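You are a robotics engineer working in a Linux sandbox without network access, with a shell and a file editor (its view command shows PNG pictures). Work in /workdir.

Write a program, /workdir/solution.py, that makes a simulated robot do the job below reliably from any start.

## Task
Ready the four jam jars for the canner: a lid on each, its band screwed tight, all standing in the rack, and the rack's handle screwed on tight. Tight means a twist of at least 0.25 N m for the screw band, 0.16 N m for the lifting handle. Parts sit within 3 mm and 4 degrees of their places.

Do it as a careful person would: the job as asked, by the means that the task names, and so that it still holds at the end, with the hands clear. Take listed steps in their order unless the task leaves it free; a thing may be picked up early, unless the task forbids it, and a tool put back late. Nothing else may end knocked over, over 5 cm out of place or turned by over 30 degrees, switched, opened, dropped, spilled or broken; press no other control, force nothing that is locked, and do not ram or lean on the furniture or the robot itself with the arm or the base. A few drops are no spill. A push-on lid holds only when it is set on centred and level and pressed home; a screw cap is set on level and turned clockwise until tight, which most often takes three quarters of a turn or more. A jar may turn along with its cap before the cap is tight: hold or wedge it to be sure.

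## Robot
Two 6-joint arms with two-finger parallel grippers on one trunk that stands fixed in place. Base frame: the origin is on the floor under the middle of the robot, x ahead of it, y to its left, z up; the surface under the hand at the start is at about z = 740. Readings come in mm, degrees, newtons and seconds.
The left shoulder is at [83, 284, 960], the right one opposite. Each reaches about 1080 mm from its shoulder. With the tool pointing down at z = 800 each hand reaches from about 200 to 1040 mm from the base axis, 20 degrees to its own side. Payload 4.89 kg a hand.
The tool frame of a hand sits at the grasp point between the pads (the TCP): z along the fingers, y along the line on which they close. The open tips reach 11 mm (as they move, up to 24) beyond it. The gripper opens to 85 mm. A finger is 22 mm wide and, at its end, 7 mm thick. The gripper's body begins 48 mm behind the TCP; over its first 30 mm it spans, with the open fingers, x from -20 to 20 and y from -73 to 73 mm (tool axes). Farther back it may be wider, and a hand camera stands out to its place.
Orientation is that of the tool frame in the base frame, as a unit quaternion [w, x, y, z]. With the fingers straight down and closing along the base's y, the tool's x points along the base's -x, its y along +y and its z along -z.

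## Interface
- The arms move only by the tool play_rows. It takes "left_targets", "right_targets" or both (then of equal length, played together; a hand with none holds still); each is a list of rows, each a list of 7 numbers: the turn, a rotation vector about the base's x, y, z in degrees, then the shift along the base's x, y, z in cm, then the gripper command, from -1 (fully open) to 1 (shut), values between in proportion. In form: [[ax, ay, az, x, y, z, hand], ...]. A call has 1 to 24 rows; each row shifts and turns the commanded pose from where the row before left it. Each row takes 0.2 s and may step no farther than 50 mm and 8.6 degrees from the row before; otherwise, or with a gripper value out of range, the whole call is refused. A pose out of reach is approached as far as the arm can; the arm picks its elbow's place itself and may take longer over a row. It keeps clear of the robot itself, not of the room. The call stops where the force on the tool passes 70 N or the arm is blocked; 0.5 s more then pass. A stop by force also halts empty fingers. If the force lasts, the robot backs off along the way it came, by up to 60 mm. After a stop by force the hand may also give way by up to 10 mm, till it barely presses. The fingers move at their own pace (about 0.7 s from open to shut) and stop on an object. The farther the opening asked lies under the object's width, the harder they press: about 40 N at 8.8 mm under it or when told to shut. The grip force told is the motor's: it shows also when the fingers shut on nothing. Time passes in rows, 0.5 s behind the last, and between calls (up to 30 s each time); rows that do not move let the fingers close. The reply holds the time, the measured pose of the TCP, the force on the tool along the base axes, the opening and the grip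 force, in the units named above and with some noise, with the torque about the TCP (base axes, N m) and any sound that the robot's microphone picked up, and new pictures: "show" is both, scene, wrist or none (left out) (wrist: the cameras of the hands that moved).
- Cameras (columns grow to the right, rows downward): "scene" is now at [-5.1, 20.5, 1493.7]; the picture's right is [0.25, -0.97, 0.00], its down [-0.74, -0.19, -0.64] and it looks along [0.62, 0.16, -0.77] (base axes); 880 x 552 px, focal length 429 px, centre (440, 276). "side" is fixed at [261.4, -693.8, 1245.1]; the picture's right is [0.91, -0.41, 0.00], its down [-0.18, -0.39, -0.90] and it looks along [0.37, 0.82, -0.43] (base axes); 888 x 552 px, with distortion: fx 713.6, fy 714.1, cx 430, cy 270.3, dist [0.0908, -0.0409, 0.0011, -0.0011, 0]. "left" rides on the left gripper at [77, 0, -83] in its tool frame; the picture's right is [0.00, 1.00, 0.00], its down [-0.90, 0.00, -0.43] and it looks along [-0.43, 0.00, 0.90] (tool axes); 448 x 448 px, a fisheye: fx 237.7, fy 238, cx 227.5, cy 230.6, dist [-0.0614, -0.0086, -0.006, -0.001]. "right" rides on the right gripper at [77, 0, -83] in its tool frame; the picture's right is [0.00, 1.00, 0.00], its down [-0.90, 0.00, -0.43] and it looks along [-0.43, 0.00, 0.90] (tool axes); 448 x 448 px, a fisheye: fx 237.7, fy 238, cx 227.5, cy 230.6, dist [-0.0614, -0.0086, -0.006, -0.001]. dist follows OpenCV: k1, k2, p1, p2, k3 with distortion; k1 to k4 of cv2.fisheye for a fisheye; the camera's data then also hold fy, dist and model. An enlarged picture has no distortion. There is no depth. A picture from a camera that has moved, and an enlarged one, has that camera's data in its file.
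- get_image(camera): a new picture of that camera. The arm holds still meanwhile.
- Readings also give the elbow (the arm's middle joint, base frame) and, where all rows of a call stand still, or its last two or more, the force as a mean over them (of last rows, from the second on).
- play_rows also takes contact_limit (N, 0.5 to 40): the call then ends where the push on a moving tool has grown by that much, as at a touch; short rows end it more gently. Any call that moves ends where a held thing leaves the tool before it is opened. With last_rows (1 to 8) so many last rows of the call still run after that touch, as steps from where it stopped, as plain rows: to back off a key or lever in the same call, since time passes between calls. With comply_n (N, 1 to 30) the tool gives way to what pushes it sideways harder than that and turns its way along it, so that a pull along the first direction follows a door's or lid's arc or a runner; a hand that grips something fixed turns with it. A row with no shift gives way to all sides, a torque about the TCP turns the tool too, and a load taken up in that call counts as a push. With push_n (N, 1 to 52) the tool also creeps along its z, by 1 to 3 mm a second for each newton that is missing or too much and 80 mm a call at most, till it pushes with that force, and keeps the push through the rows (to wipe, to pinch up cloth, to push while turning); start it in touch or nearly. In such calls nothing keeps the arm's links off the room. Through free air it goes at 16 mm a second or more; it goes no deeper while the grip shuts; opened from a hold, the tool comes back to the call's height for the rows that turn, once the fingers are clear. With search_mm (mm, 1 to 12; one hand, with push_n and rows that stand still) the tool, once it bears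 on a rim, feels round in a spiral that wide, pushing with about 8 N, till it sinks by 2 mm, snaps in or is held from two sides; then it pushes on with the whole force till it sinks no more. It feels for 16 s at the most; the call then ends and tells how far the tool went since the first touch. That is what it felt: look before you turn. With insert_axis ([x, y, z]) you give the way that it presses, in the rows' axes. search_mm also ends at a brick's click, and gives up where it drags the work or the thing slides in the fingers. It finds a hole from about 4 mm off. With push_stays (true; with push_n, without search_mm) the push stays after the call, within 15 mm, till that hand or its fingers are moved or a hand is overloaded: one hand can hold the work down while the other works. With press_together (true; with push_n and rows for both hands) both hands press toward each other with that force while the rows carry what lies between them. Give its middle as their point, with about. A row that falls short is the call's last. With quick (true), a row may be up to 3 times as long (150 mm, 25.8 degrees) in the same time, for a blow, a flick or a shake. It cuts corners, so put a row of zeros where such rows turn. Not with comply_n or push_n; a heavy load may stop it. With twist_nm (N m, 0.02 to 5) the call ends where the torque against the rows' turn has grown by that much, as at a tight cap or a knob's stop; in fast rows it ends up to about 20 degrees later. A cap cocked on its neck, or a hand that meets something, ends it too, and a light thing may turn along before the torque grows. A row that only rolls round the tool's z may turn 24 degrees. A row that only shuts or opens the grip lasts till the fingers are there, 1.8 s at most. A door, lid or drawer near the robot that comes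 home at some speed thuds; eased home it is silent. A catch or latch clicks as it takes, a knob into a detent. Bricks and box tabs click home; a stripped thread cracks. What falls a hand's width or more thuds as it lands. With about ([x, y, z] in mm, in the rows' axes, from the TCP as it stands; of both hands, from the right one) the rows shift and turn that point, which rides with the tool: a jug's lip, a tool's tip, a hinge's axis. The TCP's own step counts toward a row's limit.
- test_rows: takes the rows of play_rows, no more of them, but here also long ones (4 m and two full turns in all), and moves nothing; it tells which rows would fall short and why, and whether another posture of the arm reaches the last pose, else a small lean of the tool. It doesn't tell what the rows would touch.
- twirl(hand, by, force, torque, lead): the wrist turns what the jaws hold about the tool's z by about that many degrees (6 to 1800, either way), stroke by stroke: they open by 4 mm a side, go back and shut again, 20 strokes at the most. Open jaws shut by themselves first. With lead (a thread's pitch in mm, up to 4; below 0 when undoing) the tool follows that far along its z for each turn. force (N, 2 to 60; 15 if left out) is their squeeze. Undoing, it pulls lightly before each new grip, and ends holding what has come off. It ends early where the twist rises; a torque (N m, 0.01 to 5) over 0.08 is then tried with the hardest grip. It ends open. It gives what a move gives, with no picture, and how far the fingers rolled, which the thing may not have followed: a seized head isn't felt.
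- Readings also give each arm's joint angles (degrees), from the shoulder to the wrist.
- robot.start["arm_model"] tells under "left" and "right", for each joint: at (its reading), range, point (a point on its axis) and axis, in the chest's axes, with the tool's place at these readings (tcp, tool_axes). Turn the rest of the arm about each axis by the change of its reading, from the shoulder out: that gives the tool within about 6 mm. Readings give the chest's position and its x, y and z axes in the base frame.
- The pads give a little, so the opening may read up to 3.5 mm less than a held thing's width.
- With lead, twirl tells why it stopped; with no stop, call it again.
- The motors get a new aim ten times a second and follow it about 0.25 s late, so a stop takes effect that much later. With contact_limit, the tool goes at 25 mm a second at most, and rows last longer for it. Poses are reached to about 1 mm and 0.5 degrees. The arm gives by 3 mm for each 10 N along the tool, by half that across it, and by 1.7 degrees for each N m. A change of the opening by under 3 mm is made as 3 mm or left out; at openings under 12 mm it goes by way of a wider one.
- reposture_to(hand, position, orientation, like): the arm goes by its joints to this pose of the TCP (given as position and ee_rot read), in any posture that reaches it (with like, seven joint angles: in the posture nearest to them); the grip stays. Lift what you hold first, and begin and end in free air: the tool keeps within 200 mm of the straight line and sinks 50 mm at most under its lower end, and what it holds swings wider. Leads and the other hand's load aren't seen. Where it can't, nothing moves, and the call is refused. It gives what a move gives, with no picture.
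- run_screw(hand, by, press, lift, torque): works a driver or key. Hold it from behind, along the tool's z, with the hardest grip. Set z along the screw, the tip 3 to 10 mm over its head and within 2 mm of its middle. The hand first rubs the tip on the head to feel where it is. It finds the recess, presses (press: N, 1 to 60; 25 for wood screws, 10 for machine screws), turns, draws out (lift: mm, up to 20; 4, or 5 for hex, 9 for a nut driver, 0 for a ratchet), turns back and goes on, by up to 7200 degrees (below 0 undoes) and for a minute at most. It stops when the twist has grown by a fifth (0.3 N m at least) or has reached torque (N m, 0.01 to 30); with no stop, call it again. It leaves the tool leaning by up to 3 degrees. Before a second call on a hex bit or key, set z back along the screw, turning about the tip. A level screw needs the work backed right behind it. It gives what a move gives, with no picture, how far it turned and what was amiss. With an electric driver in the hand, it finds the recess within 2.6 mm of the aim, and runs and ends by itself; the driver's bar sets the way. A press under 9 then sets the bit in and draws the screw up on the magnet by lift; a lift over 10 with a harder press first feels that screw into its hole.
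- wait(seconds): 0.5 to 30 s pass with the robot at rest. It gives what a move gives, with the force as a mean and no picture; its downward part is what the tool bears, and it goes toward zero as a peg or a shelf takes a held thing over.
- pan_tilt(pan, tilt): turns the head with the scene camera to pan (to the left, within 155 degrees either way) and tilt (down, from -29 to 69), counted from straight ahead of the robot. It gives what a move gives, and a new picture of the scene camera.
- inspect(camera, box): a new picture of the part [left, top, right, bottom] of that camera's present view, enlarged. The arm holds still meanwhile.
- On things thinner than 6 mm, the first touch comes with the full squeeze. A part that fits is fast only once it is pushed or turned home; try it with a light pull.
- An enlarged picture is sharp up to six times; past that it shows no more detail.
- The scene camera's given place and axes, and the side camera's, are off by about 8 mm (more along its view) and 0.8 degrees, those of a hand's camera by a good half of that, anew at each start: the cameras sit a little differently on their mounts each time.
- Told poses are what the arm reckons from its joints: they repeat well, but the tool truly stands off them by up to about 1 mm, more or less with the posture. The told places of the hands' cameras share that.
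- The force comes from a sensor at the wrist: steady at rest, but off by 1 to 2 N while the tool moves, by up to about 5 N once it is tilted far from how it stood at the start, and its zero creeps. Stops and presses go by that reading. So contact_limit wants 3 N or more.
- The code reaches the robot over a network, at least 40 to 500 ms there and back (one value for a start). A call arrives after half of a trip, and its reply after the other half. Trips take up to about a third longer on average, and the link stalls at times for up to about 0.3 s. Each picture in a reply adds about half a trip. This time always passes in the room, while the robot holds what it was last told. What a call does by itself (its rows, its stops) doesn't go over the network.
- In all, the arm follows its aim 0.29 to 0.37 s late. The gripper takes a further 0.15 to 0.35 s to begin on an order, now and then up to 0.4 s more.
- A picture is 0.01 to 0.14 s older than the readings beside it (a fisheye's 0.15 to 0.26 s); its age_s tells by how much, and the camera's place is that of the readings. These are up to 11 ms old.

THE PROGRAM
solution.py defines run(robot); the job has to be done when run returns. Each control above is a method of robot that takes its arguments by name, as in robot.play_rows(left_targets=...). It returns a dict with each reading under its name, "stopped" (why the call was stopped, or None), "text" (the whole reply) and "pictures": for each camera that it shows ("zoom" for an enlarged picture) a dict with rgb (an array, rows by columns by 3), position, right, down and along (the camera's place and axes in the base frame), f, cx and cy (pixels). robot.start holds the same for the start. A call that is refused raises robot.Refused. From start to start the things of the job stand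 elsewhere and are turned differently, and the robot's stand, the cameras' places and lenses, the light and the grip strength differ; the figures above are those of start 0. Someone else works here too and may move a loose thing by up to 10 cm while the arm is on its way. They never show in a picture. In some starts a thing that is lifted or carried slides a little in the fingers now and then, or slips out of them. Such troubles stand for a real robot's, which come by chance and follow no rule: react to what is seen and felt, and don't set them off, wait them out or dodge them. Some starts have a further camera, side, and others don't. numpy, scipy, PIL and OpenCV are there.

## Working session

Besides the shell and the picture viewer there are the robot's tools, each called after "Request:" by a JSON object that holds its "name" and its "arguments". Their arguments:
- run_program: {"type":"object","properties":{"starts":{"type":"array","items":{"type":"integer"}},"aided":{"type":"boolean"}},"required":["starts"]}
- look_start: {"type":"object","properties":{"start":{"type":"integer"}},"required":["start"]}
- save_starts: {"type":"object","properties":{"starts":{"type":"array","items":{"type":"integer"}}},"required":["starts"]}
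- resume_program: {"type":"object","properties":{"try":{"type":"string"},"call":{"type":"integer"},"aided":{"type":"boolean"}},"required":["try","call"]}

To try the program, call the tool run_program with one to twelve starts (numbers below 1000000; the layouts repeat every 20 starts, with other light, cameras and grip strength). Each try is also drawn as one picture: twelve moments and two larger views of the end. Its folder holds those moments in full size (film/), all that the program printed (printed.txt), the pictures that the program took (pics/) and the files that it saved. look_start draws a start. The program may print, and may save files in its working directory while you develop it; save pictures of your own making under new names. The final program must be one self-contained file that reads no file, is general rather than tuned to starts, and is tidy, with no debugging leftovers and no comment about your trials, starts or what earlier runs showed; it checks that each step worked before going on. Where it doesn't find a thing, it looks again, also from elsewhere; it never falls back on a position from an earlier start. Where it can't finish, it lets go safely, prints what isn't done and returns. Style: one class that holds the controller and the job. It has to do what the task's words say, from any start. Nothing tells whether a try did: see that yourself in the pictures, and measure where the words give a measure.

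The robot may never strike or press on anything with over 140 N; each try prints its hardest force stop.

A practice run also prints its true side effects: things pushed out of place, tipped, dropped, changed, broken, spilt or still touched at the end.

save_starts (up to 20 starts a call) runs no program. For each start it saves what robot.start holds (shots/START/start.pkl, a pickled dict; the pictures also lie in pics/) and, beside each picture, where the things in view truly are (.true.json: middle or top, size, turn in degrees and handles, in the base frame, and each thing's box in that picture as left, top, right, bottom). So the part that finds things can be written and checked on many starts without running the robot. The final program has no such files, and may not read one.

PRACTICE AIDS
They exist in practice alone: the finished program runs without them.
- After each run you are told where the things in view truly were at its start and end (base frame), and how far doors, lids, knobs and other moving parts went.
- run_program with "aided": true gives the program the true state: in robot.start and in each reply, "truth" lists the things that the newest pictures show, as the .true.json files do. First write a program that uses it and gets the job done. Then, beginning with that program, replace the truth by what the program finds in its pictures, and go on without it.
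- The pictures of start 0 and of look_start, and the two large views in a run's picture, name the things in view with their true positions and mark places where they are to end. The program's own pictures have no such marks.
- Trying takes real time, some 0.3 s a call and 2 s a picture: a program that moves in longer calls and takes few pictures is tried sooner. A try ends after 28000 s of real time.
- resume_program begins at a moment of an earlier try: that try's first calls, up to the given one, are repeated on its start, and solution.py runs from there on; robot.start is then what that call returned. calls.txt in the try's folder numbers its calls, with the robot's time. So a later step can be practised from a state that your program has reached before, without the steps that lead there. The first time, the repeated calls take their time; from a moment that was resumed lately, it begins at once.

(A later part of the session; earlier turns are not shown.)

View /workdir/runs/033_start324/film.png

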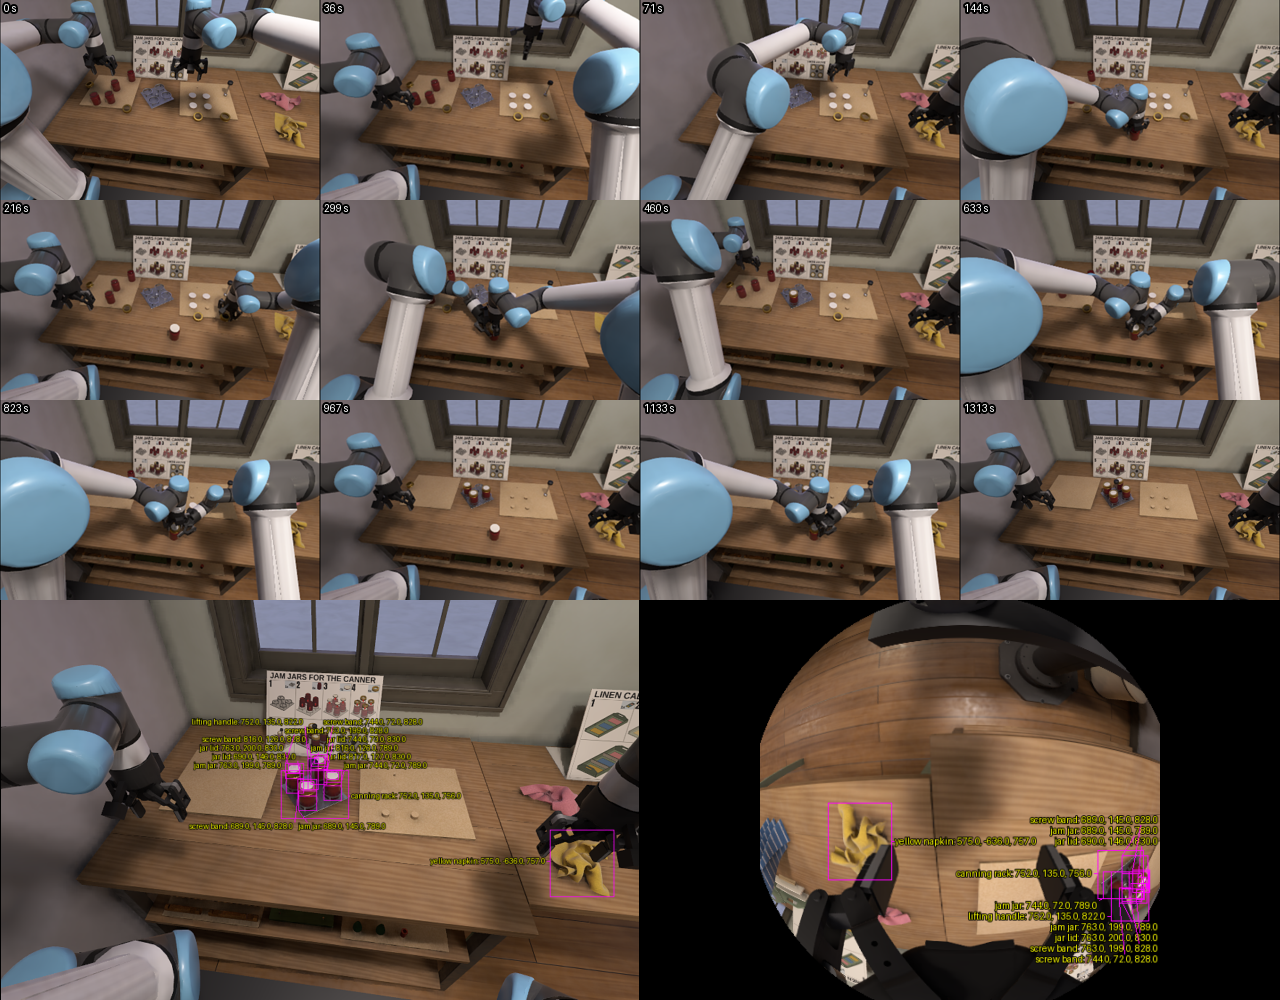

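View /workdir/runs/032_start311/film.png

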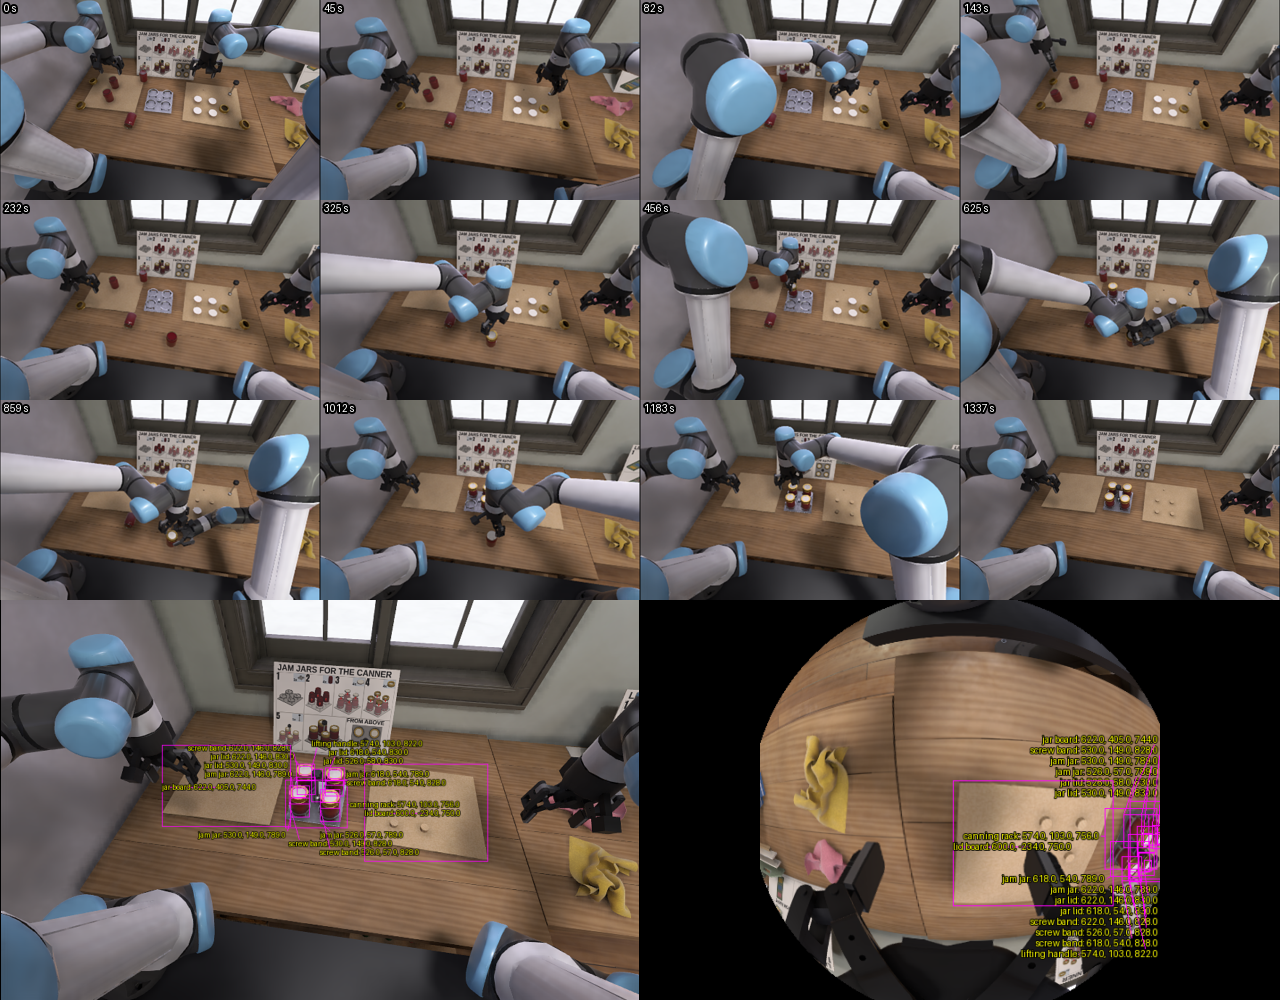

